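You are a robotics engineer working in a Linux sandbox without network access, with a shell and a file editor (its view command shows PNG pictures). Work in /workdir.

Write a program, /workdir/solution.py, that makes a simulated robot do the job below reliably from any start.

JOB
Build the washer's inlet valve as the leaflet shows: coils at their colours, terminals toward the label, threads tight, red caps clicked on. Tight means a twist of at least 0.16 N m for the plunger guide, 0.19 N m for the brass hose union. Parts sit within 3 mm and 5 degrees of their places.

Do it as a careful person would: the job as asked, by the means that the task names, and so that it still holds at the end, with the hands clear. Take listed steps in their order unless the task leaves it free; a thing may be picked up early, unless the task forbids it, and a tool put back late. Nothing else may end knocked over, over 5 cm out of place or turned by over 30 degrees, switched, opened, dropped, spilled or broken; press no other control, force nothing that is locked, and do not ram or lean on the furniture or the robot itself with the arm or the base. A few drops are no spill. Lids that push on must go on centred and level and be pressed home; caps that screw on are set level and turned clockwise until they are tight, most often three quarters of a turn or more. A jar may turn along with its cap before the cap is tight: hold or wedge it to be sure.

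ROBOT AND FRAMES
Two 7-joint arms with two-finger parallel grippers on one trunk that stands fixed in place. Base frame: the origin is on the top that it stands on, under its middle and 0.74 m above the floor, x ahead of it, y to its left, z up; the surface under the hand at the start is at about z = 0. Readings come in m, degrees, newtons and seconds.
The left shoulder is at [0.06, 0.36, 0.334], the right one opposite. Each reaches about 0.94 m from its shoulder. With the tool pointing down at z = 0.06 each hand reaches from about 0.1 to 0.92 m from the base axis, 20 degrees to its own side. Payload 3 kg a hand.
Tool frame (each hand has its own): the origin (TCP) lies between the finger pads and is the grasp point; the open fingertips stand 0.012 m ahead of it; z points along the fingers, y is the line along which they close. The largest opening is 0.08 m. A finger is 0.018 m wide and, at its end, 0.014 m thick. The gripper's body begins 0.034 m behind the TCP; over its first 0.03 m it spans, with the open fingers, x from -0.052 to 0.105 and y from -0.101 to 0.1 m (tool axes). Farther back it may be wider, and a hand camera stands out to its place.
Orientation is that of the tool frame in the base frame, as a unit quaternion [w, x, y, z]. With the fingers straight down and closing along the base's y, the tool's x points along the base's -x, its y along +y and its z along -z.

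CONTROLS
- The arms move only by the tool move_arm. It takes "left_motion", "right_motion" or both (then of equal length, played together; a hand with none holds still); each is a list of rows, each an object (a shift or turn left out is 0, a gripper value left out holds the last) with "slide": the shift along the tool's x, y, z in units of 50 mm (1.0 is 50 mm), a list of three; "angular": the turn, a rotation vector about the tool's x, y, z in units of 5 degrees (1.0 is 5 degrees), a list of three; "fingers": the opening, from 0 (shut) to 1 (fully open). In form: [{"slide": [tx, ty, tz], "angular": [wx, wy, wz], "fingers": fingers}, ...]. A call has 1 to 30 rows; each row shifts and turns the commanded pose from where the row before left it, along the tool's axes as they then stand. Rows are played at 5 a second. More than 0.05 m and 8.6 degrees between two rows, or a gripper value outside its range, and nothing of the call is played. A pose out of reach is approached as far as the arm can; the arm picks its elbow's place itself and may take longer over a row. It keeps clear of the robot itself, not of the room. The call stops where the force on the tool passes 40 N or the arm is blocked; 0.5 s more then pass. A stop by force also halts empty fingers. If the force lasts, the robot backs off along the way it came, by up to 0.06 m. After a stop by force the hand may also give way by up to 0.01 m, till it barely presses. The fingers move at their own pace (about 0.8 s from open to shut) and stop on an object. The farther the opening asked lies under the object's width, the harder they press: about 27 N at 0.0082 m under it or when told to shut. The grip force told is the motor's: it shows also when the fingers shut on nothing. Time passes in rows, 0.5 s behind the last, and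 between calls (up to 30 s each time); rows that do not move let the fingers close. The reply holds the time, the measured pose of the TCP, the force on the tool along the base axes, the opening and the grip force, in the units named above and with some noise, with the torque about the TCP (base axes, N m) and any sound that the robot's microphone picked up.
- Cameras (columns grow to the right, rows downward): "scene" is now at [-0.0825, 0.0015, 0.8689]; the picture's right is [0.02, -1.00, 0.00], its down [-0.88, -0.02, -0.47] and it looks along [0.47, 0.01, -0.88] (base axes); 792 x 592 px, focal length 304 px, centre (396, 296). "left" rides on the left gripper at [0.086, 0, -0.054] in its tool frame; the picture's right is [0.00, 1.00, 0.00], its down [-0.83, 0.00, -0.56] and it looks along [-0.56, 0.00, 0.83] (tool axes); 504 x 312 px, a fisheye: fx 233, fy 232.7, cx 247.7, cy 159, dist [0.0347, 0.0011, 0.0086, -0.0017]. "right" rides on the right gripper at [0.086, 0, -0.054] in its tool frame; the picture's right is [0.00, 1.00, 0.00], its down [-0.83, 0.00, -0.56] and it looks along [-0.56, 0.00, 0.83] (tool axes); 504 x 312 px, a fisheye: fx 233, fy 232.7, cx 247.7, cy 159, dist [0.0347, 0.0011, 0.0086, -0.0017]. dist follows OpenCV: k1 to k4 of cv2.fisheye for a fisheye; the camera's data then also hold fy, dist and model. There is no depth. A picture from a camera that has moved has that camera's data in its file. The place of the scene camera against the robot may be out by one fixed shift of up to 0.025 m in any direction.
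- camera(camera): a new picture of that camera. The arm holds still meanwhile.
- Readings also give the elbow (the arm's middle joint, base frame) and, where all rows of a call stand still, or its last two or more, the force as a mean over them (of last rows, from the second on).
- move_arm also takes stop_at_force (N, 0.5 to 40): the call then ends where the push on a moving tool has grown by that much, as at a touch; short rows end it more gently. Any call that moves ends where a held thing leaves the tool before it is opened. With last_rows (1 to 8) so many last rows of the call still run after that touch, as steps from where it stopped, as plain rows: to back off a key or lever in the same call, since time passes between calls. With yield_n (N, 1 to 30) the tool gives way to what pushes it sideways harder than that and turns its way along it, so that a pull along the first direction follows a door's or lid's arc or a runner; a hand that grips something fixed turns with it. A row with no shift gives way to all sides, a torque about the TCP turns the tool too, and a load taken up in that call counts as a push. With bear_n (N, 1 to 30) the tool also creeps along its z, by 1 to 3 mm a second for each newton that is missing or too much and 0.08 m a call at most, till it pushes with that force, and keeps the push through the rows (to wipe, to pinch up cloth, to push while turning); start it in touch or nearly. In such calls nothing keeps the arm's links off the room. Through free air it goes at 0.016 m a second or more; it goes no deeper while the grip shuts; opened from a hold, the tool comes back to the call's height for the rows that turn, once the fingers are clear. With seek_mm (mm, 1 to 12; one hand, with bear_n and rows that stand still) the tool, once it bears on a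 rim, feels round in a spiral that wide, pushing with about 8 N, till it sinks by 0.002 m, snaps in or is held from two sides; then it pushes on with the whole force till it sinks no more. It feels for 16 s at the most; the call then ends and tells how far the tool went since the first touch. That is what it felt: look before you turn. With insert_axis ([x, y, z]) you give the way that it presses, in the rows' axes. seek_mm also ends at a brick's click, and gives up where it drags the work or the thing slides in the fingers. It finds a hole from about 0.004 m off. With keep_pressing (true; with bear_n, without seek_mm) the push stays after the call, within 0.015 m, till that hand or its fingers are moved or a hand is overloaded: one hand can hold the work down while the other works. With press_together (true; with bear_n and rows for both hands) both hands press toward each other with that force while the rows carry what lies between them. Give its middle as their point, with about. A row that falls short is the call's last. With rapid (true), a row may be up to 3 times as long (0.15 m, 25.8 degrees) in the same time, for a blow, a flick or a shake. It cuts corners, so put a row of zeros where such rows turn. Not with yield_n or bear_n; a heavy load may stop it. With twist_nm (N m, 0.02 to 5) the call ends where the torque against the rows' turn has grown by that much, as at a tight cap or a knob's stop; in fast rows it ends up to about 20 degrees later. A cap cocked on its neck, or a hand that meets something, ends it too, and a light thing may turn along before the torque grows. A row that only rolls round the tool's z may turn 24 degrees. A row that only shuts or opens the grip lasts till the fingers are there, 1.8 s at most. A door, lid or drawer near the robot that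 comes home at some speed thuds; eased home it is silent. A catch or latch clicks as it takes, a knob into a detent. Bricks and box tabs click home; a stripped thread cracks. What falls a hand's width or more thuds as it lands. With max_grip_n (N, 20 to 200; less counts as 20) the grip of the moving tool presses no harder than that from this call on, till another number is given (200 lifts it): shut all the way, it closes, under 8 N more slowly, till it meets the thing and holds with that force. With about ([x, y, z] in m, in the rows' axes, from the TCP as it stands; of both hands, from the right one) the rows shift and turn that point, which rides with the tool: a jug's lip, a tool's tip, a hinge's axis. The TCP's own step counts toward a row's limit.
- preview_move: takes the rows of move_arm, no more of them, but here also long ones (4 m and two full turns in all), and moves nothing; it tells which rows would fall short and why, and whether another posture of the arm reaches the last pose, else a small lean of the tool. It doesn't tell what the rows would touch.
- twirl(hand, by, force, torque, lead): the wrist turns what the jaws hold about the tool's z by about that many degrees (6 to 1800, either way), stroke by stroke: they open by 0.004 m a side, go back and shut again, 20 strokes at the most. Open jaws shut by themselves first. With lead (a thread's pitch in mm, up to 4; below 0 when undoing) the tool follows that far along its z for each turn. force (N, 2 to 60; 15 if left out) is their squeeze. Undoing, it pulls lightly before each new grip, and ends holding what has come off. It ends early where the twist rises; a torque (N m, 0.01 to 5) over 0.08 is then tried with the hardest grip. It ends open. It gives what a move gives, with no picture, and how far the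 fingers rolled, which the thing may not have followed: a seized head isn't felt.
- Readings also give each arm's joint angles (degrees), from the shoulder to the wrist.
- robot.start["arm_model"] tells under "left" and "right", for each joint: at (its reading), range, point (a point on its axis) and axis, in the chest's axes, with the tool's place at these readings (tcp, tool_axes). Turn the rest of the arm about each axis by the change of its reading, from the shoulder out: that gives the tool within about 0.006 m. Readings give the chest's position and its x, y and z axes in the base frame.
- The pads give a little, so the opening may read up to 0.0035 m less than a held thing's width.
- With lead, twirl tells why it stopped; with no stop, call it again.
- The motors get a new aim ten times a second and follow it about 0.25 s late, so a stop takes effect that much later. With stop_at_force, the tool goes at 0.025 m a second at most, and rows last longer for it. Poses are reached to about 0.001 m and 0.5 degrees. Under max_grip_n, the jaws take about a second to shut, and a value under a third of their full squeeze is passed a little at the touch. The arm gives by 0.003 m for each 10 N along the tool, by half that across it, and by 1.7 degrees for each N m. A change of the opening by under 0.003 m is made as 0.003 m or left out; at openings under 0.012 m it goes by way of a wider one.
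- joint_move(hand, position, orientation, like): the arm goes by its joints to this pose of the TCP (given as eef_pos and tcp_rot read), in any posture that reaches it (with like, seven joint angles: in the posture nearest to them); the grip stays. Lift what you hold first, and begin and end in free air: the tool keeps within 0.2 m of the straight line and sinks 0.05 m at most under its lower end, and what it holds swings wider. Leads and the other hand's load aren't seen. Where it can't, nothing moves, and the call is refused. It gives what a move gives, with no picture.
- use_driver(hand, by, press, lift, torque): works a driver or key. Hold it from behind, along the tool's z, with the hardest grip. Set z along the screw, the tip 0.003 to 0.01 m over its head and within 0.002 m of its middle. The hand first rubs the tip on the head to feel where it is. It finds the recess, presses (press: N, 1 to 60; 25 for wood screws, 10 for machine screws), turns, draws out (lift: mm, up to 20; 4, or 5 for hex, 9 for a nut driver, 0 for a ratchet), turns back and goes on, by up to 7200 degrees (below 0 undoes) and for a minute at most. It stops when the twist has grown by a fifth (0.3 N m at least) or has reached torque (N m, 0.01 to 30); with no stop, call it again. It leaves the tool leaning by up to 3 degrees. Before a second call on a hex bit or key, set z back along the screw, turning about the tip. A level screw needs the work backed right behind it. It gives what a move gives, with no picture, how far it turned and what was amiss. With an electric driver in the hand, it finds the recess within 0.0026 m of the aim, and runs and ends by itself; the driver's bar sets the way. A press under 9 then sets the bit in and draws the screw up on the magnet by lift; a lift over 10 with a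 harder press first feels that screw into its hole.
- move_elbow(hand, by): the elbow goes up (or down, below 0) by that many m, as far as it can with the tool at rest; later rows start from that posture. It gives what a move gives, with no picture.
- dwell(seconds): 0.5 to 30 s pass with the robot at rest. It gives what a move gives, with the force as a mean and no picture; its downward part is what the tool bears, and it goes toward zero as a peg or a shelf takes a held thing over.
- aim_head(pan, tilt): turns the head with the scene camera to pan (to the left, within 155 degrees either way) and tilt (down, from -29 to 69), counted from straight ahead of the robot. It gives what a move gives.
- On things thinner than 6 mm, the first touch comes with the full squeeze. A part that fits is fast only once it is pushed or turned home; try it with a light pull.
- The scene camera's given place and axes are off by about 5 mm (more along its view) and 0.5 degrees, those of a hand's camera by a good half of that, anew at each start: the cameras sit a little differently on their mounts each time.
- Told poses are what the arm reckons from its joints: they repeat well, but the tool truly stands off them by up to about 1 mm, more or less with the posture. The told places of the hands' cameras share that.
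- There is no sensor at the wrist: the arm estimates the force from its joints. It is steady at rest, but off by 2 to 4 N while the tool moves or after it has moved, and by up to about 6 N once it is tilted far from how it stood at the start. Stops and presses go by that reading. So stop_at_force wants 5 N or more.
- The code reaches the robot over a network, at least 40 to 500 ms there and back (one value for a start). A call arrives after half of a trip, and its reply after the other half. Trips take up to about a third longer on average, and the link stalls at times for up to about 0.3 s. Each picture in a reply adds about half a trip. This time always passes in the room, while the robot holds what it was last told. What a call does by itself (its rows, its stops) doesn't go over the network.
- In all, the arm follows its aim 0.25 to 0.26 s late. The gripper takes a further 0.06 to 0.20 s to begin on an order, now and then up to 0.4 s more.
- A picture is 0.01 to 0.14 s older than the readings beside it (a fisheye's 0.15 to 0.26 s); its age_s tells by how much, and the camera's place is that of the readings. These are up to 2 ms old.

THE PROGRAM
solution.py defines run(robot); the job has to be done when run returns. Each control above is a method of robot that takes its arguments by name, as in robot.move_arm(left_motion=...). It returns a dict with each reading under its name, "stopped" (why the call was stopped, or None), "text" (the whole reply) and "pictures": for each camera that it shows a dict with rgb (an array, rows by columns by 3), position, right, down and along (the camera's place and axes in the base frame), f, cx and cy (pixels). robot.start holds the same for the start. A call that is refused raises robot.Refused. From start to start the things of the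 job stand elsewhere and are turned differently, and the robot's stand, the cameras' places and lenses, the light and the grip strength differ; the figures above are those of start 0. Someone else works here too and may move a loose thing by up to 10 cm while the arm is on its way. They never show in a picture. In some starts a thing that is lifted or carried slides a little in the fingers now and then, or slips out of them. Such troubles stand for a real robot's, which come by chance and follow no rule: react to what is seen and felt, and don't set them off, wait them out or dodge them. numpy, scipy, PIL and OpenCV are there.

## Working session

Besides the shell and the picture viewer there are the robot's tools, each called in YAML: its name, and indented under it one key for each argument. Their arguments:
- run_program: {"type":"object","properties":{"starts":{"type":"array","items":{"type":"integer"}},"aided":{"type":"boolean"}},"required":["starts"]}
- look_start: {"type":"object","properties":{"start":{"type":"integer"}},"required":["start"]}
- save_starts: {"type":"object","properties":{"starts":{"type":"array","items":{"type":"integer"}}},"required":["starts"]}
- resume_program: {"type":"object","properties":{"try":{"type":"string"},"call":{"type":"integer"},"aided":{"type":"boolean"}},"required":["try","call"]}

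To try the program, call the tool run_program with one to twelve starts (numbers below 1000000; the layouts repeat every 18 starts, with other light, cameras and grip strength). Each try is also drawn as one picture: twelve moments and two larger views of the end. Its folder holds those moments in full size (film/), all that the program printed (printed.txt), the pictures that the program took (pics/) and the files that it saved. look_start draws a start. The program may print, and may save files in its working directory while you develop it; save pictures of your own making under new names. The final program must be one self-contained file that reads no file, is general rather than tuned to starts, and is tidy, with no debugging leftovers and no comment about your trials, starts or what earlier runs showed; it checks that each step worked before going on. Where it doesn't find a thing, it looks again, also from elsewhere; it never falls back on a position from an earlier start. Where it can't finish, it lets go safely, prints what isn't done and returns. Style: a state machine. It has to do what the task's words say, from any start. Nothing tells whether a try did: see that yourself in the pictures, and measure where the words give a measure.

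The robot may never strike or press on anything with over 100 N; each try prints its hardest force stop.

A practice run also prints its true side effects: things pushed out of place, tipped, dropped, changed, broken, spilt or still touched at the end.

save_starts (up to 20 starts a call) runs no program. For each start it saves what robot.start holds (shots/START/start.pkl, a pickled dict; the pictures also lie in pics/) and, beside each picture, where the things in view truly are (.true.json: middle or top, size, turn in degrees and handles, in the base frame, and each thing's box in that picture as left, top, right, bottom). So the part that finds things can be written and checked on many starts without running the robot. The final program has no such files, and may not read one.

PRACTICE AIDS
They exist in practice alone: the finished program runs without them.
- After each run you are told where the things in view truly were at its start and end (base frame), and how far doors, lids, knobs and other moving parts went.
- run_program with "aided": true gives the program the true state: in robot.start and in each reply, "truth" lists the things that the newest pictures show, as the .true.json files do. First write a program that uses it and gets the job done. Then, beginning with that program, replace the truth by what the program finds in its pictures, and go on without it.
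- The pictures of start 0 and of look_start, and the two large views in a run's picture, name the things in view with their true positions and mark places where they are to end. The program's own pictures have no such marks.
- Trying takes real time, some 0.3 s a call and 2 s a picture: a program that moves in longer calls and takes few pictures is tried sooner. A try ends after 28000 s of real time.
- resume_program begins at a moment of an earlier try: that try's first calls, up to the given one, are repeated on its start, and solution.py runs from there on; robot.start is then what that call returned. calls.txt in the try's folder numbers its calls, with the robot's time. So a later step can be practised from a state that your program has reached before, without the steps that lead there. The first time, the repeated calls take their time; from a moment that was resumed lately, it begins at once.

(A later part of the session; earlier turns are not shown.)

run_program:
  starts: [1,3,5,7,8,9,10,13,15,16]

```text
start 1: the program crashed; ended at 10 s after 3 calls; force stops 0; side effects: none; picture: runs/019_start1/film.png
truly, at the start (base frame, m): rubber diaphragm middle [0.168, 0.264, 0.011], turned 99.0 degrees; steel plunger middle [0.199, 0.202, 0.021], turned 99.0 degrees; blue coil middle [0.271, -0.294, 0.017], turned -94.0 degrees; rubber diaphragm middle [0.213, 0.271, 0.011], turned 99.0 degrees; steel plunger middle [0.248, 0.21, 0.021], turned 99.0 degrees; yellow coil middle [0.345, -0.308, 0.017], turned -108.0 degrees; rubber diaphragm middle [0.259, 0.278, 0.011], turned 99.0 degrees; steel plunger middle [0.297, 0.218, 0.021], turned 99.0 degrees; green coil middle [0.196, -0.278, 0.017], turned -98.0 degrees; clamp bar middle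 [0.461, 0.012, 0.017], turned -90.0 degrees; flow limiter middle [0.311, 0.287, 0.017], turned 99.0 degrees; mesh strainer middle [0.366, 0.229, 0.015], turned 99.0 degrees; plunger guide middle [0.206, -0.213, 0.033], turned 78.0 degrees; plunger guide middle [0.271, -0.226, 0.033], turned 78.0 degrees; plunger guide middle [0.335, -0.24, 0.033], turned 78.0 degrees; push cap middle [0.402, -0.254, 0.012], turned 78.0 degrees
truly, at the end (base frame, m): rubber diaphragm middle [0.168, 0.264, 0.011], turned 99.0 degrees; steel plunger middle [0.199, 0.202, 0.021], turned 99.0 degrees; blue coil middle [0.271, -0.294, 0.017], turned -94.0 degrees; rubber diaphragm middle [0.213, 0.271, 0.011], turned 99.0 degrees; steel plunger middle [0.248, 0.21, 0.021], turned 99.0 degrees; yellow coil middle [0.345, -0.308, 0.017], turned -108.0 degrees; rubber diaphragm middle [0.259, 0.278, 0.011], turned 99.0 degrees; steel plunger middle [0.297, 0.218, 0.021], turned 99.0 degrees; green coil middle [0.196, -0.278, 0.017], turned -98.0 degrees; clamp bar middle [0.461, 0.012, 0.017], turned -90.0 degrees; flow limiter middle [0.311, 0.287, 0.017], turned 99.0 degrees; mesh strainer middle [0.366, 0.229, 0.015], turned 99.0 degrees; plunger guide middle [0.206, -0.213, 0.033], turned 78.0 degrees; plunger guide middle [0.271, -0.226, 0.033], turned 78.0 degrees; plunger guide middle [0.335, -0.24, 0.033], turned 78.0 degrees; push cap middle [0.402, -0.254, 0.012], turned 78.0 degrees
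valve 0.4778430692076189 [350.  15.   0.]
Traceback (most recent call last):
  File "solution.py", line 598, in run
    go(R,tool_pose((v[0]+dx,v[1]+dy,z),yaw),200 if k==0 else 0);R.look()
                                                                ~~~~~~^^
  File "solution.py", line 517, in look
    return View(picture, self.mount, [Thing(fingers_shape(self.opening), self.pose)])
                                                          ^^^^^^^^^^^^
  File "solution.py", line 513, in opening
    return self.reading[f'{self.side}_gripper_width'] * 1000
           ~~~~~~~~~~~~^^^^^^^^^^^^^^^^^^^^^^^^^^^^^^
KeyError: 'right_gripper_width'

start 3: the program crashed; ended at 11 s after 3 calls; force stops 0; side effects: none; picture: runs/019_start3/film.png
truly, at the start (base frame, m): rubber diaphragm middle [0.164, 0.201, 0.011], turned 77.0 degrees; blue coil middle [0.326, -0.355, 0.017], turned -80.0 degrees; rubber diaphragm middle [0.209, 0.191, 0.011], turned 77.0 degrees; yellow coil middle [0.402, -0.35, 0.017], turned -94.0 degrees; rubber diaphragm middle [0.254, 0.181, 0.011], turned 77.0 degrees; steel plunger middle [0.267, 0.11, 0.021], turned 77.0 degrees; green coil middle [0.25, -0.358, 0.017], turned -84.0 degrees; clamp bar middle [0.481, -0.059, 0.017], turned -101.0 degrees; flow limiter middle [0.306, 0.169, 0.017], turned 77.0 degrees; mesh strainer middle [0.335, 0.095, 0.015], turned 77.0 degrees; plunger guide middle [0.244, -0.292, 0.033], turned 92.0 degrees; plunger guide middle [0.31, -0.29, 0.033], turned 92.0 degrees; plunger guide middle [0.376, -0.287, 0.033], turned 92.0 degrees; push cap middle [0.444, -0.284, 0.012], turned 92.0 degrees; push cap middle [0.454, -0.344, 0.012], turned 92.0 degrees; brass hose union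 middle [0.357, 0.158, 0.032], turned 77.0 degrees
truly, at the end (base frame, m): rubber diaphragm middle [0.164, 0.201, 0.011], turned 77.0 degrees; blue coil middle [0.326, -0.355, 0.017], turned -80.0 degrees; rubber diaphragm middle [0.209, 0.191, 0.011], turned 77.0 degrees; yellow coil middle [0.402, -0.35, 0.017], turned -94.0 degrees; rubber diaphragm middle [0.254, 0.181, 0.011], turned 77.0 degrees; steel plunger middle [0.267, 0.11, 0.021], turned 77.0 degrees; green coil middle [0.25, -0.358, 0.017], turned -84.0 degrees; clamp bar middle [0.481, -0.059, 0.017], turned -101.0 degrees; flow limiter middle [0.306, 0.169, 0.017], turned 77.0 degrees; mesh strainer middle [0.335, 0.095, 0.015], turned 77.0 degrees; plunger guide middle [0.244, -0.292, 0.033], turned 92.0 degrees; plunger guide middle [0.31, -0.29, 0.033], turned 92.0 degrees; plunger guide middle [0.376, -0.287, 0.033], turned 92.0 degrees; push cap middle [0.444, -0.284, 0.012], turned 92.0 degrees; push cap middle [0.454, -0.344, 0.012], turned 92.0 degrees; brass hose union middle [0.357, 0.158, 0.032], turned 77.0 degrees
valve 0.37212966261003716 [362. -90.   0.]
Traceback (most recent call last):
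  File "solution.py", line 598, in run
    go(R,tool_pose((v[0]+dx,v[1]+dy,z),yaw),200 if k==0 else 0);R.look()
                                                                ~~~~~~^^
  File "solution.py", line 517, in look
    return View(picture, self.mount, [Thing(fingers_shape(self.opening), self.pose)])
                                                          ^^^^^^^^^^^^
  File "solution.py", line 513, in opening
    return self.reading[f'{self.side}_gripper_width'] * 1000
           ~~~~~~~~~~~~^^^^^^^^^^^^^^^^^^^^^^^^^^^^^^
KeyError: 'right_gripper_width'

start 5: the program crashed; ended at 10 s after 3 calls; force stops 0; side effects: none; picture: runs/019_start5/film.png
truly, at the start (base frame, m): rubber diaphragm middle [0.199, 0.24, 0.011], turned 96.0 degrees; steel plunger middle [0.225, 0.176, 0.021], turned 96.0 degrees; blue coil middle [0.3, -0.275, 0.017], turned -77.0 degrees; rubber diaphragm middle [0.245, 0.244, 0.011], turned 96.0 degrees; steel plunger middle [0.275, 0.181, 0.021], turned 96.0 degrees; yellow coil middle [0.376, -0.267, 0.017], turned -91.0 degrees; rubber diaphragm middle [0.291, 0.249, 0.011], turned 96.0 degrees; steel plunger middle [0.325, 0.186, 0.021], turned 96.0 degrees; green coil middle [0.225, -0.281, 0.017], turned -81.0 degrees; clamp bar middle [0.471, 0.002, 0.017], turned -98.0 degrees; flow limiter middle [0.344, 0.254, 0.017], turned 96.0 degrees; mesh strainer middle [0.395, 0.192, 0.015], turned 96.0 degrees; plunger guide middle [0.216, -0.216, 0.033], turned 95.0 degrees; plunger guide middle [0.281, -0.21, 0.033], turned 95.0 degrees; plunger guide middle [0.347, -0.205, 0.033], turned 95.0 degrees; push cap middle [0.415, -0.199, 0.012], turned 95.0 degrees
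truly, at the end (base frame, m): rubber diaphragm middle [0.199, 0.24, 0.011], turned 96.0 degrees; steel plunger middle [0.225, 0.176, 0.021], turned 96.0 degrees; blue coil middle [0.3, -0.275, 0.017], turned -77.0 degrees; rubber diaphragm middle [0.245, 0.244, 0.011], turned 96.0 degrees; steel plunger middle [0.275, 0.181, 0.021], turned 96.0 degrees; yellow coil middle [0.376, -0.267, 0.017], turned -91.0 degrees; rubber diaphragm middle [0.291, 0.249, 0.011], turned 96.0 degrees; steel plunger middle [0.325, 0.186, 0.021], turned 96.0 degrees; green coil middle [0.225, -0.281, 0.017], turned -81.0 degrees; clamp bar middle [0.471, 0.002, 0.017], turned -98.0 degrees; flow limiter middle [0.344, 0.254, 0.017], turned 96.0 degrees; mesh strainer middle [0.395, 0.192, 0.015], turned 96.0 degrees; plunger guide middle [0.216, -0.216, 0.033], turned 95.0 degrees; plunger guide middle [0.281, -0.21, 0.033], turned 95.0 degrees; plunger guide middle [0.347, -0.205, 0.033], turned 95.0 degrees; push cap middle [0.415, -0.199, 0.012], turned 95.0 degrees
valve 0.5011340758287819 [359. -12.   0.]
Traceback (most recent call last):
  File "solution.py", line 598, in run
    go(R,tool_pose((v[0]+dx,v[1]+dy,z),yaw),200 if k==0 else 0);R.look()
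                                                                ~~~~~~^^
  File "solution.py", line 517, in look
    return View(picture, self.mount, [Thing(fingers_shape(self.opening), self.pose)])
                                                          ^^^^^^^^^^^^
  File "solution.py", line 513, in opening
    return self.reading[f'{self.side}_gripper_width'] * 1000
           ~~~~~~~~~~~~^^^^^^^^^^^^^^^^^^^^^^^^^^^^^^
KeyError: 'right_gripper_width'

start 7: the program crashed; ended at 11 s after 3 calls; force stops 0; side effects: none; picture: runs/019_start7/film.png
truly, at the start (base frame, m): rubber diaphragm middle [0.179, 0.256, 0.011], turned 90.0 degrees; steel plunger middle [0.2, 0.19, 0.021], turned 90.0 degrees; blue coil middle [0.347, -0.285, 0.017], turned -64.0 degrees; rubber diaphragm middle [0.225, 0.256, 0.011], turned 90.0 degrees; steel plunger middle [0.25, 0.19, 0.021], turned 90.0 degrees; yellow coil middle [0.418, -0.26, 0.017], turned -78.0 degrees; rubber diaphragm middle [0.271, 0.256, 0.011], turned 90.0 degrees; steel plunger middle [0.3, 0.19, 0.021], turned 90.0 degrees; green coil middle [0.274, -0.308, 0.017], turned -68.0 degrees; clamp bar middle [0.471, 0.053, 0.017], turned -82.0 degrees; flow limiter middle [0.324, 0.257, 0.017], turned 90.0 degrees; mesh strainer middle [0.37, 0.191, 0.015], turned 90.0 degrees; plunger guide middle [0.251, -0.247, 0.033], turned 108.0 degrees; plunger guide middle [0.313, -0.226, 0.033], turned 108.0 degrees; plunger guide middle [0.376, -0.206, 0.033], turned 108.0 degrees; push cap middle [0.441, -0.185, 0.012], turned 108.0 degrees
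truly, at the end (base frame, m): rubber diaphragm middle [0.179, 0.256, 0.011], turned 90.0 degrees; steel plunger middle [0.2, 0.19, 0.021], turned 90.0 degrees; blue coil middle [0.347, -0.285, 0.017], turned -64.0 degrees; rubber diaphragm middle [0.225, 0.256, 0.011], turned 90.0 degrees; steel plunger middle [0.25, 0.19, 0.021], turned 90.0 degrees; yellow coil middle [0.418, -0.26, 0.017], turned -78.0 degrees; rubber diaphragm middle [0.271, 0.256, 0.011], turned 90.0 degrees; steel plunger middle [0.3, 0.19, 0.021], turned 90.0 degrees; green coil middle [0.274, -0.308, 0.017], turned -68.0 degrees; clamp bar middle [0.471, 0.053, 0.017], turned -82.0 degrees; flow limiter middle [0.324, 0.257, 0.017], turned 90.0 degrees; mesh strainer middle [0.37, 0.191, 0.015], turned 90.0 degrees; plunger guide middle [0.251, -0.247, 0.033], turned 108.0 degrees; plunger guide middle [0.313, -0.226, 0.033], turned 108.0 degrees; plunger guide middle [0.376, -0.206, 0.033], turned 108.0 degrees; push cap middle [0.441, -0.185, 0.012], turned 108.0 degrees
valve 0.4545535144300959 [353.  18.   0.]
Traceback (most recent call last):
  File "solution.py", line 598, in run
    go(R,tool_pose((v[0]+dx,v[1]+dy,z),yaw),200 if k==0 else 0);R.look()
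                                                                ~~~~~~^^
  File "solution.py", line 517, in look
    return View(picture, self.mount, [Thing(fingers_shape(self.opening), self.pose)])
                                                          ^^^^^^^^^^^^
  File "solution.py", line 513, in opening
    return self.reading[f'{self.side}_gripper_width'] * 1000
           ~~~~~~~~~~~~^^^^^^^^^^^^^^^^^^^^^^^^^^^^^^
KeyError: 'right_gripper_width'

start 8: the program crashed; ended at 10 s after 3 calls; force stops 0; side effects: none; picture: runs/019_start8/film.png
truly, at the start (base frame, m): rubber diaphragm middle [0.226, 0.308, 0.011], turned 86.0 degrees; steel plunger middle [0.241, 0.24, 0.021], turned 86.0 degrees; blue coil middle [0.242, -0.26, 0.017], turned -87.0 degrees; rubber diaphragm middle [0.272, 0.304, 0.011], turned 86.0 degrees; steel plunger middle [0.291, 0.237, 0.021], turned 86.0 degrees; yellow coil middle [0.317, -0.265, 0.017], turned -101.0 degrees; rubber diaphragm middle [0.317, 0.301, 0.011], turned 86.0 degrees; steel plunger middle [0.341, 0.233, 0.021], turned 86.0 degrees; green coil middle [0.166, -0.253, 0.017], turned -91.0 degrees; clamp bar middle [0.466, 0.015, 0.017], turned -96.0 degrees; flow limiter middle [0.37, 0.298, 0.017], turned 86.0 degrees; mesh strainer middle [0.411, 0.229, 0.015], turned 86.0 degrees; plunger guide middle [0.168, -0.187, 0.033], turned 85.0 degrees; plunger guide middle [0.234, -0.193, 0.033], turned 85.0 degrees; plunger guide middle [0.3, -0.199, 0.033], turned 85.0 degrees; push cap middle [0.367, -0.205, 0.012], turned 85.0 degrees
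truly, at the end (base frame, m): rubber diaphragm middle [0.226, 0.308, 0.011], turned 86.0 degrees; steel plunger middle [0.241, 0.24, 0.021], turned 86.0 degrees; blue coil middle [0.242, -0.26, 0.017], turned -87.0 degrees; rubber diaphragm middle [0.272, 0.304, 0.011], turned 86.0 degrees; steel plunger middle [0.291, 0.237, 0.021], turned 86.0 degrees; yellow coil middle [0.317, -0.265, 0.017], turned -101.0 degrees; rubber diaphragm middle [0.317, 0.301, 0.011], turned 86.0 degrees; steel plunger middle [0.341, 0.233, 0.021], turned 86.0 degrees; green coil middle [0.166, -0.253, 0.017], turned -91.0 degrees; clamp bar middle [0.466, 0.015, 0.017], turned -96.0 degrees; flow limiter middle [0.37, 0.298, 0.017], turned 86.0 degrees; mesh strainer middle [0.411, 0.229, 0.015], turned 86.0 degrees; plunger guide middle [0.168, -0.187, 0.033], turned 85.0 degrees; plunger guide middle [0.234, -0.193, 0.033], turned 85.0 degrees; plunger guide middle [0.3, -0.199, 0.033], turned 85.0 degrees; push cap middle [0.367, -0.205, 0.012], turned 85.0 degrees
valve 0.3762495976243904 [383.  12.   0.]
Traceback (most recent call last):
  File "solution.py", line 598, in run
    go(R,tool_pose((v[0]+dx,v[1]+dy,z),yaw),200 if k==0 else 0);R.look()
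                                                                ~~~~~~^^
  File "solution.py", line 517, in look
    return View(picture, self.mount, [Thing(fingers_shape(self.opening), self.pose)])
                                                          ^^^^^^^^^^^^
  File "solution.py", line 513, in opening
    return self.reading[f'{self.side}_gripper_width'] * 1000
           ~~~~~~~~~~~~^^^^^^^^^^^^^^^^^^^^^^^^^^^^^^
KeyError: 'right_gripper_width'

start 9: the program crashed; ended at 11 s after 3 calls; force stops 0; side effects: none; picture: runs/019_start9/film.png
truly, at the start (base frame, m): rubber diaphragm middle [0.155, 0.25, 0.011], turned 94.0 degrees; blue coil middle [0.276, -0.274, 0.017], turned -75.0 degrees; rubber diaphragm middle [0.201, 0.253, 0.011], turned 94.0 degrees; yellow coil middle [0.351, -0.262, 0.017], turned -89.0 degrees; rubber diaphragm middle [0.247, 0.256, 0.011], turned 94.0 degrees; green coil middle [0.201, -0.283, 0.017], turned -79.0 degrees; clamp bar middle [0.461, 0.037, 0.017], turned -87.0 degrees; flow limiter middle [0.299, 0.26, 0.017], turned 94.0 degrees; mesh strainer middle [0.349, 0.197, 0.015], turned 94.0 degrees; plunger guide middle [0.189, -0.218, 0.033], turned 97.0 degrees; plunger guide middle [0.254, -0.21, 0.033], turned 97.0 degrees; plunger guide middle [0.32, -0.202, 0.033], turned 97.0 degrees; push cap middle [0.387, -0.193, 0.012], turned 97.0 degrees; push cap middle [0.403, -0.252, 0.012], turned 97.0 degrees; brass hose union middle [0.351, 0.263, 0.032], turned 94.0 degrees; inlet valve leaflet middle [0.619, 0.085, 0.133], turned -88.0 degrees
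truly, at the end (base frame, m): rubber diaphragm middle [0.155, 0.25, 0.011], turned 94.0 degrees; blue coil middle [0.276, -0.274, 0.017], turned -75.0 degrees; rubber diaphragm middle [0.201, 0.253, 0.011], turned 94.0 degrees; steel plunger middle [0.229, 0.189, 0.021], turned 94.0 degrees; yellow coil middle [0.351, -0.262, 0.017], turned -89.0 degrees; rubber diaphragm middle [0.247, 0.256, 0.011], turned 94.0 degrees; steel plunger middle [0.279, 0.192, 0.021], turned 94.0 degrees; green coil middle [0.201, -0.283, 0.017], turned -79.0 degrees; clamp bar middle [0.461, 0.037, 0.017], turned -87.0 degrees; flow limiter middle [0.299, 0.26, 0.017], turned 94.0 degrees; mesh strainer middle [0.349, 0.197, 0.015], turned 94.0 degrees; plunger guide middle [0.189, -0.218, 0.033], turned 97.0 degrees; plunger guide middle [0.254, -0.21, 0.033], turned 97.0 degrees; plunger guide middle [0.32, -0.202, 0.033], turned 97.0 degrees; push cap middle [0.387, -0.193, 0.012], turned 97.0 degrees; push cap middle [0.403, -0.252, 0.012], turned 97.0 degrees
valve 0.40796732456318796 [359. -15.   0.]
Traceback (most recent call last):
  File "solution.py", line 598, in run
    go(R,tool_pose((v[0]+dx,v[1]+dy,z),yaw),200 if k==0 else 0);R.look()
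                                                                ~~~~~~^^
  File "solution.py", line 517, in look
    return View(picture, self.mount, [Thing(fingers_shape(self.opening), self.pose)])
                                                          ^^^^^^^^^^^^
  File "solution.py", line 513, in opening
    return self.reading[f'{self.side}_gripper_width'] * 1000
           ~~~~~~~~~~~~^^^^^^^^^^^^^^^^^^^^^^^^^^^^^^
KeyError: 'right_gripper_width'

start 10: the program crashed; ended at 9 s after 3 calls; force stops 0; side effects: none; picture: runs/019_start10/film.png
truly, at the start (base frame, m): rubber diaphragm middle [0.28, 0.349, 0.011], turned 91.0 degrees; steel plunger middle [0.301, 0.284, 0.021], turned 91.0 degrees; blue coil middle [0.276, -0.196, 0.017], turned -94.0 degrees; rubber diaphragm middle [0.326, 0.35, 0.011], turned 91.0 degrees; steel plunger middle [0.351, 0.284, 0.021], turned 91.0 degrees; yellow coil middle [0.35, -0.21, 0.017], turned -108.0 degrees; rubber diaphragm middle [0.372, 0.351, 0.011], turned 91.0 degrees; steel plunger middle [0.401, 0.285, 0.021], turned 91.0 degrees; green coil middle [0.201, -0.179, 0.017], turned -98.0 degrees; clamp bar middle [0.471, 0.073, 0.017], turned -99.0 degrees; flow limiter middle [0.425, 0.351, 0.017], turned 91.0 degrees; mesh strainer middle [0.471, 0.286, 0.015], turned 91.0 degrees; plunger guide middle [0.212, -0.115, 0.033], turned 78.0 degrees; plunger guide middle [0.276, -0.128, 0.033], turned 78.0 degrees; plunger guide middle [0.341, -0.142, 0.033], turned 78.0 degrees; push cap middle [0.407, -0.156, 0.012], turned 78.0 degrees
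truly, at the end (base frame, m): rubber diaphragm middle [0.28, 0.349, 0.011], turned 91.0 degrees; steel plunger middle [0.301, 0.284, 0.021], turned 91.0 degrees; blue coil middle [0.276, -0.196, 0.017], turned -94.0 degrees; rubber diaphragm middle [0.326, 0.35, 0.011], turned 91.0 degrees; steel plunger middle [0.351, 0.284, 0.021], turned 91.0 degrees; yellow coil middle [0.35, -0.21, 0.017], turned -108.0 degrees; rubber diaphragm middle [0.372, 0.351, 0.011], turned 91.0 degrees; steel plunger middle [0.401, 0.285, 0.021], turned 91.0 degrees; green coil middle [0.201, -0.179, 0.017], turned -98.0 degrees; clamp bar middle [0.471, 0.073, 0.017], turned -99.0 degrees; flow limiter middle [0.425, 0.351, 0.017], turned 91.0 degrees; mesh strainer middle [0.471, 0.286, 0.015], turned 91.0 degrees; plunger guide middle [0.212, -0.115, 0.033], turned 78.0 degrees; plunger guide middle [0.276, -0.128, 0.033], turned 78.0 degrees; plunger guide middle [0.341, -0.142, 0.033], turned 78.0 degrees; push cap middle [0.407, -0.156, 0.012], turned 78.0 degrees
valve 0.40202598631040853 [383.  93.   0.]
Traceback (most recent call last):
  File "solution.py", line 598, in run
    go(R,tool_pose((v[0]+dx,v[1]+dy,z),yaw),200 if k==0 else 0);R.look()
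                                                                ~~~~~~^^
  File "solution.py", line 517, in look
    return View(picture, self.mount, [Thing(fingers_shape(self.opening), self.pose)])
                                                          ^^^^^^^^^^^^
  File "solution.py", line 513, in opening
    return self.reading[f'{self.side}_gripper_width'] * 1000
           ~~~~~~~~~~~~^^^^^^^^^^^^^^^^^^^^^^^^^^^^^^
KeyError: 'right_gripper_width'

start 13: the program crashed; ended at 9 s after 3 calls; force stops 0; side effects: none; picture: runs/019_start13/film.png
truly, at the start (base frame, m): rubber diaphragm middle [0.223, 0.292, 0.011], turned 85.0 degrees; blue coil middle [0.337, -0.286, 0.017], turned -72.0 degrees; rubber diaphragm middle [0.269, 0.288, 0.011], turned 85.0 degrees; yellow coil middle [0.412, -0.271, 0.017], turned -86.0 degrees; rubber diaphragm middle [0.315, 0.285, 0.011], turned 85.0 degrees; steel plunger middle [0.338, 0.217, 0.021], turned 85.0 degrees; green coil middle [0.262, -0.299, 0.017], turned -76.0 degrees; clamp bar middle [0.468, 0.038, 0.017], turned -82.0 degrees; flow limiter middle [0.368, 0.28, 0.017], turned 85.0 degrees; mesh strainer middle [0.407, 0.211, 0.015], turned 85.0 degrees; plunger guide middle [0.247, -0.236, 0.033], turned 100.0 degrees; plunger guide middle [0.312, -0.224, 0.033], turned 100.0 degrees; plunger guide middle [0.377, -0.212, 0.033], turned 100.0 degrees; push cap middle [0.444, -0.199, 0.012], turned 100.0 degrees; push cap middle [0.462, -0.257, 0.012], turned 100.0 degrees; brass hose union middle [0.42, 0.276, 0.032], turned 85.0 degrees
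truly, at the end (base frame, m): rubber diaphragm middle [0.223, 0.292, 0.011], turned 85.0 degrees; blue coil middle [0.337, -0.286, 0.017], turned -72.0 degrees; rubber diaphragm middle [0.269, 0.288, 0.011], turned 85.0 degrees; steel plunger middle [0.288, 0.221, 0.021], turned 85.0 degrees; yellow coil middle [0.412, -0.271, 0.017], turned -86.0 degrees; rubber diaphragm middle [0.315, 0.285, 0.011], turned 85.0 degrees; steel plunger middle [0.338, 0.217, 0.021], turned 85.0 degrees; green coil middle [0.262, -0.299, 0.017], turned -76.0 degrees; clamp bar middle [0.468, 0.038, 0.017], turned -82.0 degrees; flow limiter middle [0.368, 0.28, 0.017], turned 85.0 degrees; mesh strainer middle [0.407, 0.211, 0.015], turned 85.0 degrees; plunger guide middle [0.247, -0.236, 0.033], turned 100.0 degrees; plunger guide middle [0.312, -0.224, 0.033], turned 100.0 degrees; plunger guide middle [0.377, -0.212, 0.033], turned 100.0 degrees; push cap middle [0.444, -0.199, 0.012], turned 100.0 degrees; push cap middle [0.462, -0.257, 0.012], turned 100.0 degrees
valve 0.4383898964410251 [389.   3.   0.]
Traceback (most recent call last):
  File "solution.py", line 598, in run
    go(R,tool_pose((v[0]+dx,v[1]+dy,z),yaw),200 if k==0 else 0);R.look()
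                                                                ~~~~~~^^
  File "solution.py", line 517, in look
    return View(picture, self.mount, [Thing(fingers_shape(self.opening), self.pose)])
                                                          ^^^^^^^^^^^^
  File "solution.py", line 513, in opening
    return self.reading[f'{self.side}_gripper_width'] * 1000
           ~~~~~~~~~~~~^^^^^^^^^^^^^^^^^^^^^^^^^^^^^^
KeyError: 'right_gripper_width'

start 15: the program crashed; ended at 20 s after 5 calls; force stops 0; side effects: none; picture: runs/019_start15/film.png
truly, at the start (base frame, m): rubber diaphragm middle [0.227, -0.205, 0.011], turned 80.0 degrees; steel plunger middle [0.235, -0.273, 0.021], turned 80.0 degrees; blue coil middle [0.245, -0.776, 0.017], turned -84.0 degrees; rubber diaphragm middle [0.272, -0.213, 0.011], turned 80.0 degrees; steel plunger middle [0.284, -0.282, 0.021], turned 80.0 degrees; yellow coil middle [0.321, -0.777, 0.017], turned -98.0 degrees; rubber diaphragm middle [0.318, -0.221, 0.011], turned 80.0 degrees; steel plunger middle [0.333, -0.291, 0.021], turned 80.0 degrees; green coil middle [0.169, -0.773, 0.017], turned -88.0 degrees; clamp bar middle [0.471, -0.526, 0.017], turned -92.0 degrees; flow limiter middle [0.37, -0.23, 0.017], turned 80.0 degrees; mesh strainer middle [0.402, -0.303, 0.015], turned 80.0 degrees; plunger guide middle [0.167, -0.707, 0.033], turned 88.0 degrees; plunger guide middle [0.233, -0.709, 0.033], turned 88.0 degrees; plunger guide middle [0.299, -0.712, 0.033], turned 88.0 degrees; push cap middle [0.367, -0.714, 0.012], turned 88.0 degrees
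truly, at the end (base frame, m): rubber diaphragm middle [0.227, -0.205, 0.011], turned 80.0 degrees; steel plunger middle [0.235, -0.273, 0.021], turned 80.0 degrees; blue coil middle [0.245, -0.776, 0.017], turned -84.0 degrees; rubber diaphragm middle [0.272, -0.213, 0.011], turned 80.0 degrees; steel plunger middle [0.284, -0.282, 0.021], turned 80.0 degrees; yellow coil middle [0.321, -0.777, 0.017], turned -98.0 degrees; rubber diaphragm middle [0.318, -0.221, 0.011], turned 80.0 degrees; steel plunger middle [0.333, -0.291, 0.021], turned 80.0 degrees; green coil middle [0.169, -0.773, 0.017], turned -88.0 degrees; clamp bar middle [0.471, -0.526, 0.017], turned -92.0 degrees; flow limiter middle [0.37, -0.23, 0.017], turned 80.0 degrees; mesh strainer middle [0.402, -0.303, 0.015], turned 80.0 degrees; plunger guide middle [0.167, -0.707, 0.033], turned 88.0 degrees; plunger guide middle [0.233, -0.709, 0.033], turned 88.0 degrees; plunger guide middle [0.299, -0.712, 0.033], turned 88.0 degrees; push cap middle [0.367, -0.714, 0.012], turned 88.0 degrees
valve 0.2398211351335127 [ 362. -489.    0.]
Traceback (most recent call last):
  File "solution.py", line 598, in run
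    go(R,tool_pose((v[0]+dx,v[1]+dy,z),yaw),200 if k==0 else 0);R.look()
                                                                ~~~~~~^^
  File "solution.py", line 517, in look
    return View(picture, self.mount, [Thing(fingers_shape(self.opening), self.pose)])
                                                          ^^^^^^^^^^^^
  File "solution.py", line 513, in opening
    return self.reading[f'{self.side}_gripper_width'] * 1000
           ~~~~~~~~~~~~^^^^^^^^^^^^^^^^^^^^^^^^^^^^^^
KeyError: 'right_gripper_width'

start 16: the program crashed; ended at 13 s after 3 calls; force stops 0; side effects: none; picture: runs/019_start16/film.png
truly, at the start (base frame, m): rubber diaphragm middle [0.209, -0.247, 0.011], turned 93.0 degrees; steel plunger middle [0.232, -0.312, 0.021], turned 93.0 degrees; blue coil middle [0.205, -0.762, 0.017], turned -99.0 degrees; rubber diaphragm middle [0.255, -0.245, 0.011], turned 93.0 degrees; steel plunger middle [0.282, -0.309, 0.021], turned 93.0 degrees; yellow coil middle [0.278, -0.783, 0.017], turned -113.0 degrees; rubber diaphragm middle [0.301, -0.242, 0.011], turned 93.0 degrees; steel plunger middle [0.332, -0.307, 0.021], turned 93.0 degrees; green coil middle [0.132, -0.739, 0.017], turned -103.0 degrees; clamp bar middle [0.477, -0.506, 0.017], turned -102.0 degrees; flow limiter middle [0.353, -0.24, 0.017], turned 93.0 degrees; mesh strainer middle [0.402, -0.304, 0.015], turned 93.0 degrees; plunger guide middle [0.149, -0.675, 0.033], turned 73.0 degrees; plunger guide middle [0.212, -0.695, 0.033], turned 73.0 degrees; plunger guide middle [0.275, -0.715, 0.033], turned 73.0 degrees; push cap middle [0.339, -0.735, 0.012], turned 73.0 degrees
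truly, at the end (base frame, m): rubber diaphragm middle [0.209, -0.247, 0.011], turned 93.0 degrees; steel plunger middle [0.232, -0.312, 0.021], turned 93.0 degrees; blue coil middle [0.205, -0.762, 0.017], turned -99.0 degrees; rubber diaphragm middle [0.255, -0.245, 0.011], turned 93.0 degrees; steel plunger middle [0.282, -0.309, 0.021], turned 93.0 degrees; yellow coil middle [0.278, -0.783, 0.017], turned -113.0 degrees; rubber diaphragm middle [0.301, -0.242, 0.011], turned 93.0 degrees; steel plunger middle [0.332, -0.307, 0.021], turned 93.0 degrees; green coil middle [0.132, -0.739, 0.017], turned -103.0 degrees; clamp bar middle [0.477, -0.506, 0.017], turned -102.0 degrees; flow limiter middle [0.353, -0.24, 0.017], turned 93.0 degrees; mesh strainer middle [0.402, -0.304, 0.015], turned 93.0 degrees; plunger guide middle [0.212, -0.695, 0.033], turned 73.0 degrees; plunger guide middle [0.275, -0.715, 0.033], turned 73.0 degrees; push cap middle [0.339, -0.735, 0.012], turned 73.0 degrees; push cap middle [0.329, -0.795, 0.012], turned 73.0 degrees
valve 0.30528199476830237 [ 374. -489.    0.]
Traceback (most recent call last):
  File "solution.py", line 598, in run
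    go(R,tool_pose((v[0]+dx,v[1]+dy,z),yaw),200 if k==0 else 0);R.look()
                                                                ~~~~~~^^
  File "solution.py", line 517, in look
    return View(picture, self.mount, [Thing(fingers_shape(self.opening), self.pose)])
                                                          ^^^^^^^^^^^^
  File "solution.py", line 513, in opening
    return self.reading[f'{self.side}_gripper_width'] * 1000
           ~~~~~~~~~~~~^^^^^^^^^^^^^^^^^^^^^^^^^^^^^^
KeyError: 'right_gripper_width'
```

```bash
cd /workdir; ls w w/src runs | head -100; cat w/build.sh; wc -l w/src/*.py; cat w/src/a_head.py w/src/b_shape.py w/src/c_models.py
```

```text
runs:
002_start1
003_start9
004_start9
005_start9
006_start9
007_start9
008_start0
008_start15
009_start9
010_start9
011_start9
012_start9
013_start9
014_start9
015_start9
016_start9
017_start9
018_start0
018_start11
018_start12
018_start2
018_start4
018_start6
019_start1
019_start10
019_start13
019_start15
019_start16
019_start3
019_start5
019_start7
019_start8
019_start9

w:
a.png
b.png
ba0.py
build.sh
c.png
d.png
dev.py
geo.py
lf0.png
lf1.png
lf2.png
lf_all.png
lib0.py
lib1.py
mech.py
mont.py
ov0.png
ov1.png
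ov2.png
r_data.py
show.sh
sol.py
src
t1.py

w/src:
a_head.py
b_shape.py
c_models.py
d_view.py
e_room.py
f_arm.py
cd /workdir; cat w/src/*.py > w/sol.py; if [ -n "$1" ]; then cat w/sol.py $1 > solution.py; fi
   67 w/src/a_head.py
  134 w/src/b_shape.py
   25 w/src/c_models.py
  181 w/src/d_view.py
   74 w/src/e_room.py
   97 w/src/f_arm.py
  578 total
"""Builds the washer's inlet valve. Lengths are in mm, angles in degrees, poses are 4 x 4 matrices."""
import itertools
from dataclasses import dataclass, field

import cv2
import numpy as np
from scipy.spatial.transform import Rotation

UP = np.array([0.0, 0.0, 1.0])


# ---------------------------------------------------------------- poses

def turn(axis, angle):
    """The pose that turns by angle about the axis 'x', 'y' or 'z'."""
    i, j = {'x': (1, 2), 'y': (2, 0), 'z': (0, 1)}[axis]
    pose = np.eye(4)
    pose[i, i] = pose[j, j] = np.cos(np.radians(angle))
    pose[j, i] = np.sin(np.radians(angle))
    pose[i, j] = -pose[j, i]
    return pose


def shift(x=0.0, y=0.0, z=0.0):
    pose = np.eye(4)
    pose[:3, 3] = x, y, z
    return pose


def inverse(pose):
    back = np.eye(4)
    back[:3, :3] = pose[:3, :3].T
    back[:3, 3] = -pose[:3, :3].T @ pose[:3, 3]
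    return back


def apply(pose, points):
    return np.asarray(points, float) @ pose[:3, :3].T + pose[:3, 3]


def nudge(step):
    """The pose of a shift step[:3] and a rotation vector step[3:]."""
    pose = shift(*step[:3])
    pose[:3, :3] = Rotation.from_rotvec(np.radians(step[3:])).as_matrix()
    return pose


def rotation_vector(pose):
    return np.degrees(Rotation.from_matrix(pose[:3, :3]).as_rotvec())


def heading(vector):
    return np.degrees(np.arctan2(vector[1], vector[0]))


def wrap(angle):
    return (angle + 180) % 360 - 180


def length(vectors):
    return np.sqrt(np.sum(np.square(vectors), axis=-1))


def apart(a, b):
    """The level distance between two poses."""
    return length(a[:2, 3] - b[:2, 3])


# ---------------------------------------------------------------- shapes

class Shape:
    """A rigid body made of cones and boxes, with the edges and paints that a camera sees of it."""

    def __init__(self, spacing=1.5):
        self.spacing = spacing
        self.cones, self.boxes, self.paints = [], [], []
        self.edges = np.zeros((0, 7))     # point, tangent, number of its curve
        self.skin = np.zeros((0, 4))      # point, number of its paint or -1

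    def _edge(self, points, tangents):
        number = self.edges[-1, 6] + 1 if len(self.edges) else 0
        rows = np.column_stack([points, np.broadcast_to(tangents, points.shape), np.full(len(points), number)])
        self.edges = np.vstack([self.edges, rows])

    def patch(self, points, paint):
        if paint and paint not in self.paints:
            self.paints.append(paint)
        points = np.reshape(points, (-1, 3))
        number = self.paints.index(paint) if paint else -1
        self.skin = np.vstack([self.skin, np.column_stack([points, np.full(len(points), number)])])
        return self

    @staticmethod
    def circle(radius, z, at, spacing):
        count = 4 * int(np.ceil(max(radius, 0.1) * np.pi / 2 / spacing))
        angle = (np.arange(count) + 0.5) * 2 * np.pi / count
        cos, sin = np.cos(angle), np.sin(angle)
        return (np.column_stack([at[0] + radius * cos, at[1] + radius * sin, np.full(count, z)]),
                np.column_stack([-sin, cos, 0 * cos]))

    def _between(self, low, high, spacing):
        count = max(1, int(round((high - low) / spacing)))
        return low + (np.arange(count) + 0.5) * (high - low) / count

    def ring(self, radius, z, at=(0, 0), paint=None):
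        """A level circular edge, and the paint seen within it."""
        self._edge(*self.circle(radius, z, at, min(self.spacing, radius / 2.5)))
        if paint:
            self.patch(self.circle(radius / 2, z, at, radius / 3)[0], paint)
        return self

    def line(self, start, end):
        start, end = np.array(start, float), np.array(end, float)
        size = length(end - start)
        self._edge(start + np.outer(self._between(0, size, self.spacing), end - start) / size, (end - start) / size)
        return self

    def frame(self, x, y, z, corner=0):
        """A level rectangle of edges, without its rounded corners."""
        for side in x:
            self.line((side, y[0] + corner, z), (side, y[1] - corner, z))
        for side in y:
            self.line((x[0] + corner, side, z), (x[1] - corner, side, z))
        return self

    def cone(self, radius, z, paint=None, at=(0, 0), rims=(0, 1)):
        """A solid of revolution between two heights; rims names the ends that show as edges."""
        radius = np.broadcast_to(radius, 2).astype(float)
        self.cones.append((*at, *radius, *z))
        for end in rims:
            self.ring(radius[end], z[end], at)
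        for height in self._between(*z, 2.5 * self.spacing):
            self.patch(self.circle(np.interp(height, z, radius), height, at, 2.5 * self.spacing)[0], paint)
        for end in (0, 1):
            self.patch(self.circle(radius[end], z[end], at, 2.5 * self.spacing)[0], None)
        return self

    def box(self, x, y, z, paint=None, corner=0, edges='top'):
        """A solid box; edges is None, 'top' or 'all'."""
        spans = np.array([x, y, z], float)
        self.boxes.append(spans)
        if edges:
            self.frame(x, y, z[1], corner)
        if edges == 'all':
            self.frame(x, y, z[0], corner)
            for u, v in itertools.product(x, y):
                self.line((u, v, z[0] + corner), (u, v, z[1] - corner))
        inner = [self._between(*span, 3 * self.spacing) for span in spans]
        for ends in itertools.product((False, True), repeat=3):
            if any(ends):
                grid = [span if end else steps for span, steps, end in zip(spans, inner, ends)]
                self.patch(list(itertools.product(*grid)), paint if sum(ends) == 1 else None)
        return self

    def outline(self, eye):
        """All edges that may show from eye, the cones' silhouettes among them."""
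        rows = [self.edges]
        for number, (x, y, r0, r1, z0, z1) in enumerate(self.cones):
            slope = (r1 - r0) / (z1 - z0)
            away = np.hypot(eye[0] - x, eye[1] - y)
            share = (r0 + slope * (eye[2] - z0)) / max(away, 1e-6)
            if abs(share) < 1 and z1 - z0 >= 3:
                z = self._between(z0 + 0.5, z1 - 0.5, self.spacing)
                radius = r0 + slope * (z - z0)
                for side in (-1, 1):
                    angle = np.arctan2(eye[1] - y, eye[0] - x) + side * np.arccos(share)
                    cos, sin = np.cos(angle), np.sin(angle)
                    row = np.empty((len(z), 7))
                    row[:, 0], row[:, 1], row[:, 2] = x + radius * cos, y + radius * sin, z
                    row[:, 3:] = slope * cos, slope * sin, 1, -1 - number
                    rows.append(row)
        return np.vstack(rows)

    def hides(self, points, eye, swell=-0.35):
        """Which points lie behind or in the shape, swollen by so much, as seen from eye."""
        ray = eye - points
        ray = np.where(np.abs(ray) < 1e-9, 1e-9, ray)
        hidden = np.zeros(len(points), bool)
        for spans in self.boxes:
            a, b = (spans[:, 0] - swell - points) / ray, (spans[:, 1] + swell - points) / ray
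            hidden |= np.maximum(np.minimum(a, b).max(1), 0) < np.minimum(np.maximum(a, b).min(1), 1)
        level = np.sum(ray[:, :2] ** 2, axis=1)
        for x, y, r0, r1, z0, z1 in self.cones:
            a, b = (z0 - swell - points[:, 2]) / ray[:, 2], (z1 + swell - points[:, 2]) / ray[:, 2]
            first, last = np.maximum(np.minimum(a, b), 0), np.minimum(np.maximum(a, b), 1)
            dx, dy = points[:, 0] - x, points[:, 1] - y
            t = np.clip(-(dx * ray[:, 0] + dy * ray[:, 1]) / level, first, last)
            radius = r0 + (r1 - r0) * (points[:, 2] + t * ray[:, 2] - z0) / (z1 - z0)
            hidden |= (first < last) & (np.hypot(dx + t * ray[:, 0], dy + t * ray[:, 1]) < radius + swell)
        return hidden


@dataclass(eq=False)
class Thing:
    shape: Shape
    pose: np.ndarray

    def hides(self, points, eye, swell=0.5):
        back = inverse(self.pose)
        return self.shape.hides(apply(back, points), apply(back, eye), swell)


SEAT_Y = (58.0, 0.0, -58.0)
POST_Y = (102.0, -102.0)
INLET_X = -62.0


def valve_shape():
    """The valve's body on its board: the origin is on the bench under the middle seat, the label lies toward -x."""
    shape = Shape(2.0)
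    shape.box((-98, 52), (-125, 125), (0, 12), 'dark', corner=5)
    shape.box((-95, -83), (-109, 109), (11, 12.4), 'light')
    shape.box((-18, 18), (-110, 110), (12, 38), 'light', edges=None)
    shape.box((-60, -18), (-12.5, 12.5), (12, 30), 'light', edges=None)
    shape.cone(13.3, (12, 52), 'light', (INLET_X, 0), rims=(1,)).ring(9.8, 52, (INLET_X, 0))
    for y in SEAT_Y:
        shape.cone(13, (38, 49.5), 'light', (0, y)).ring(11, 49.5, (0, y))
        shape.box((18, 44), (y - 6, y + 6), (19, 31), edges=None)
    for y in POST_Y:
        shape.cone(5.8, (38, 89), 'light', (0, y)).cone(3.5, (89, 105), 'light', (0, y), rims=(1,))
    for x, y in itertools.product((-90.5, 44.5), (-118, 118)):
        shape.ring(3.7, 13, (x, y))
    return shape


LEAFLET_SLOPE, LEAFLET_HEIGHT = np.tan(np.radians(60)), 270
```

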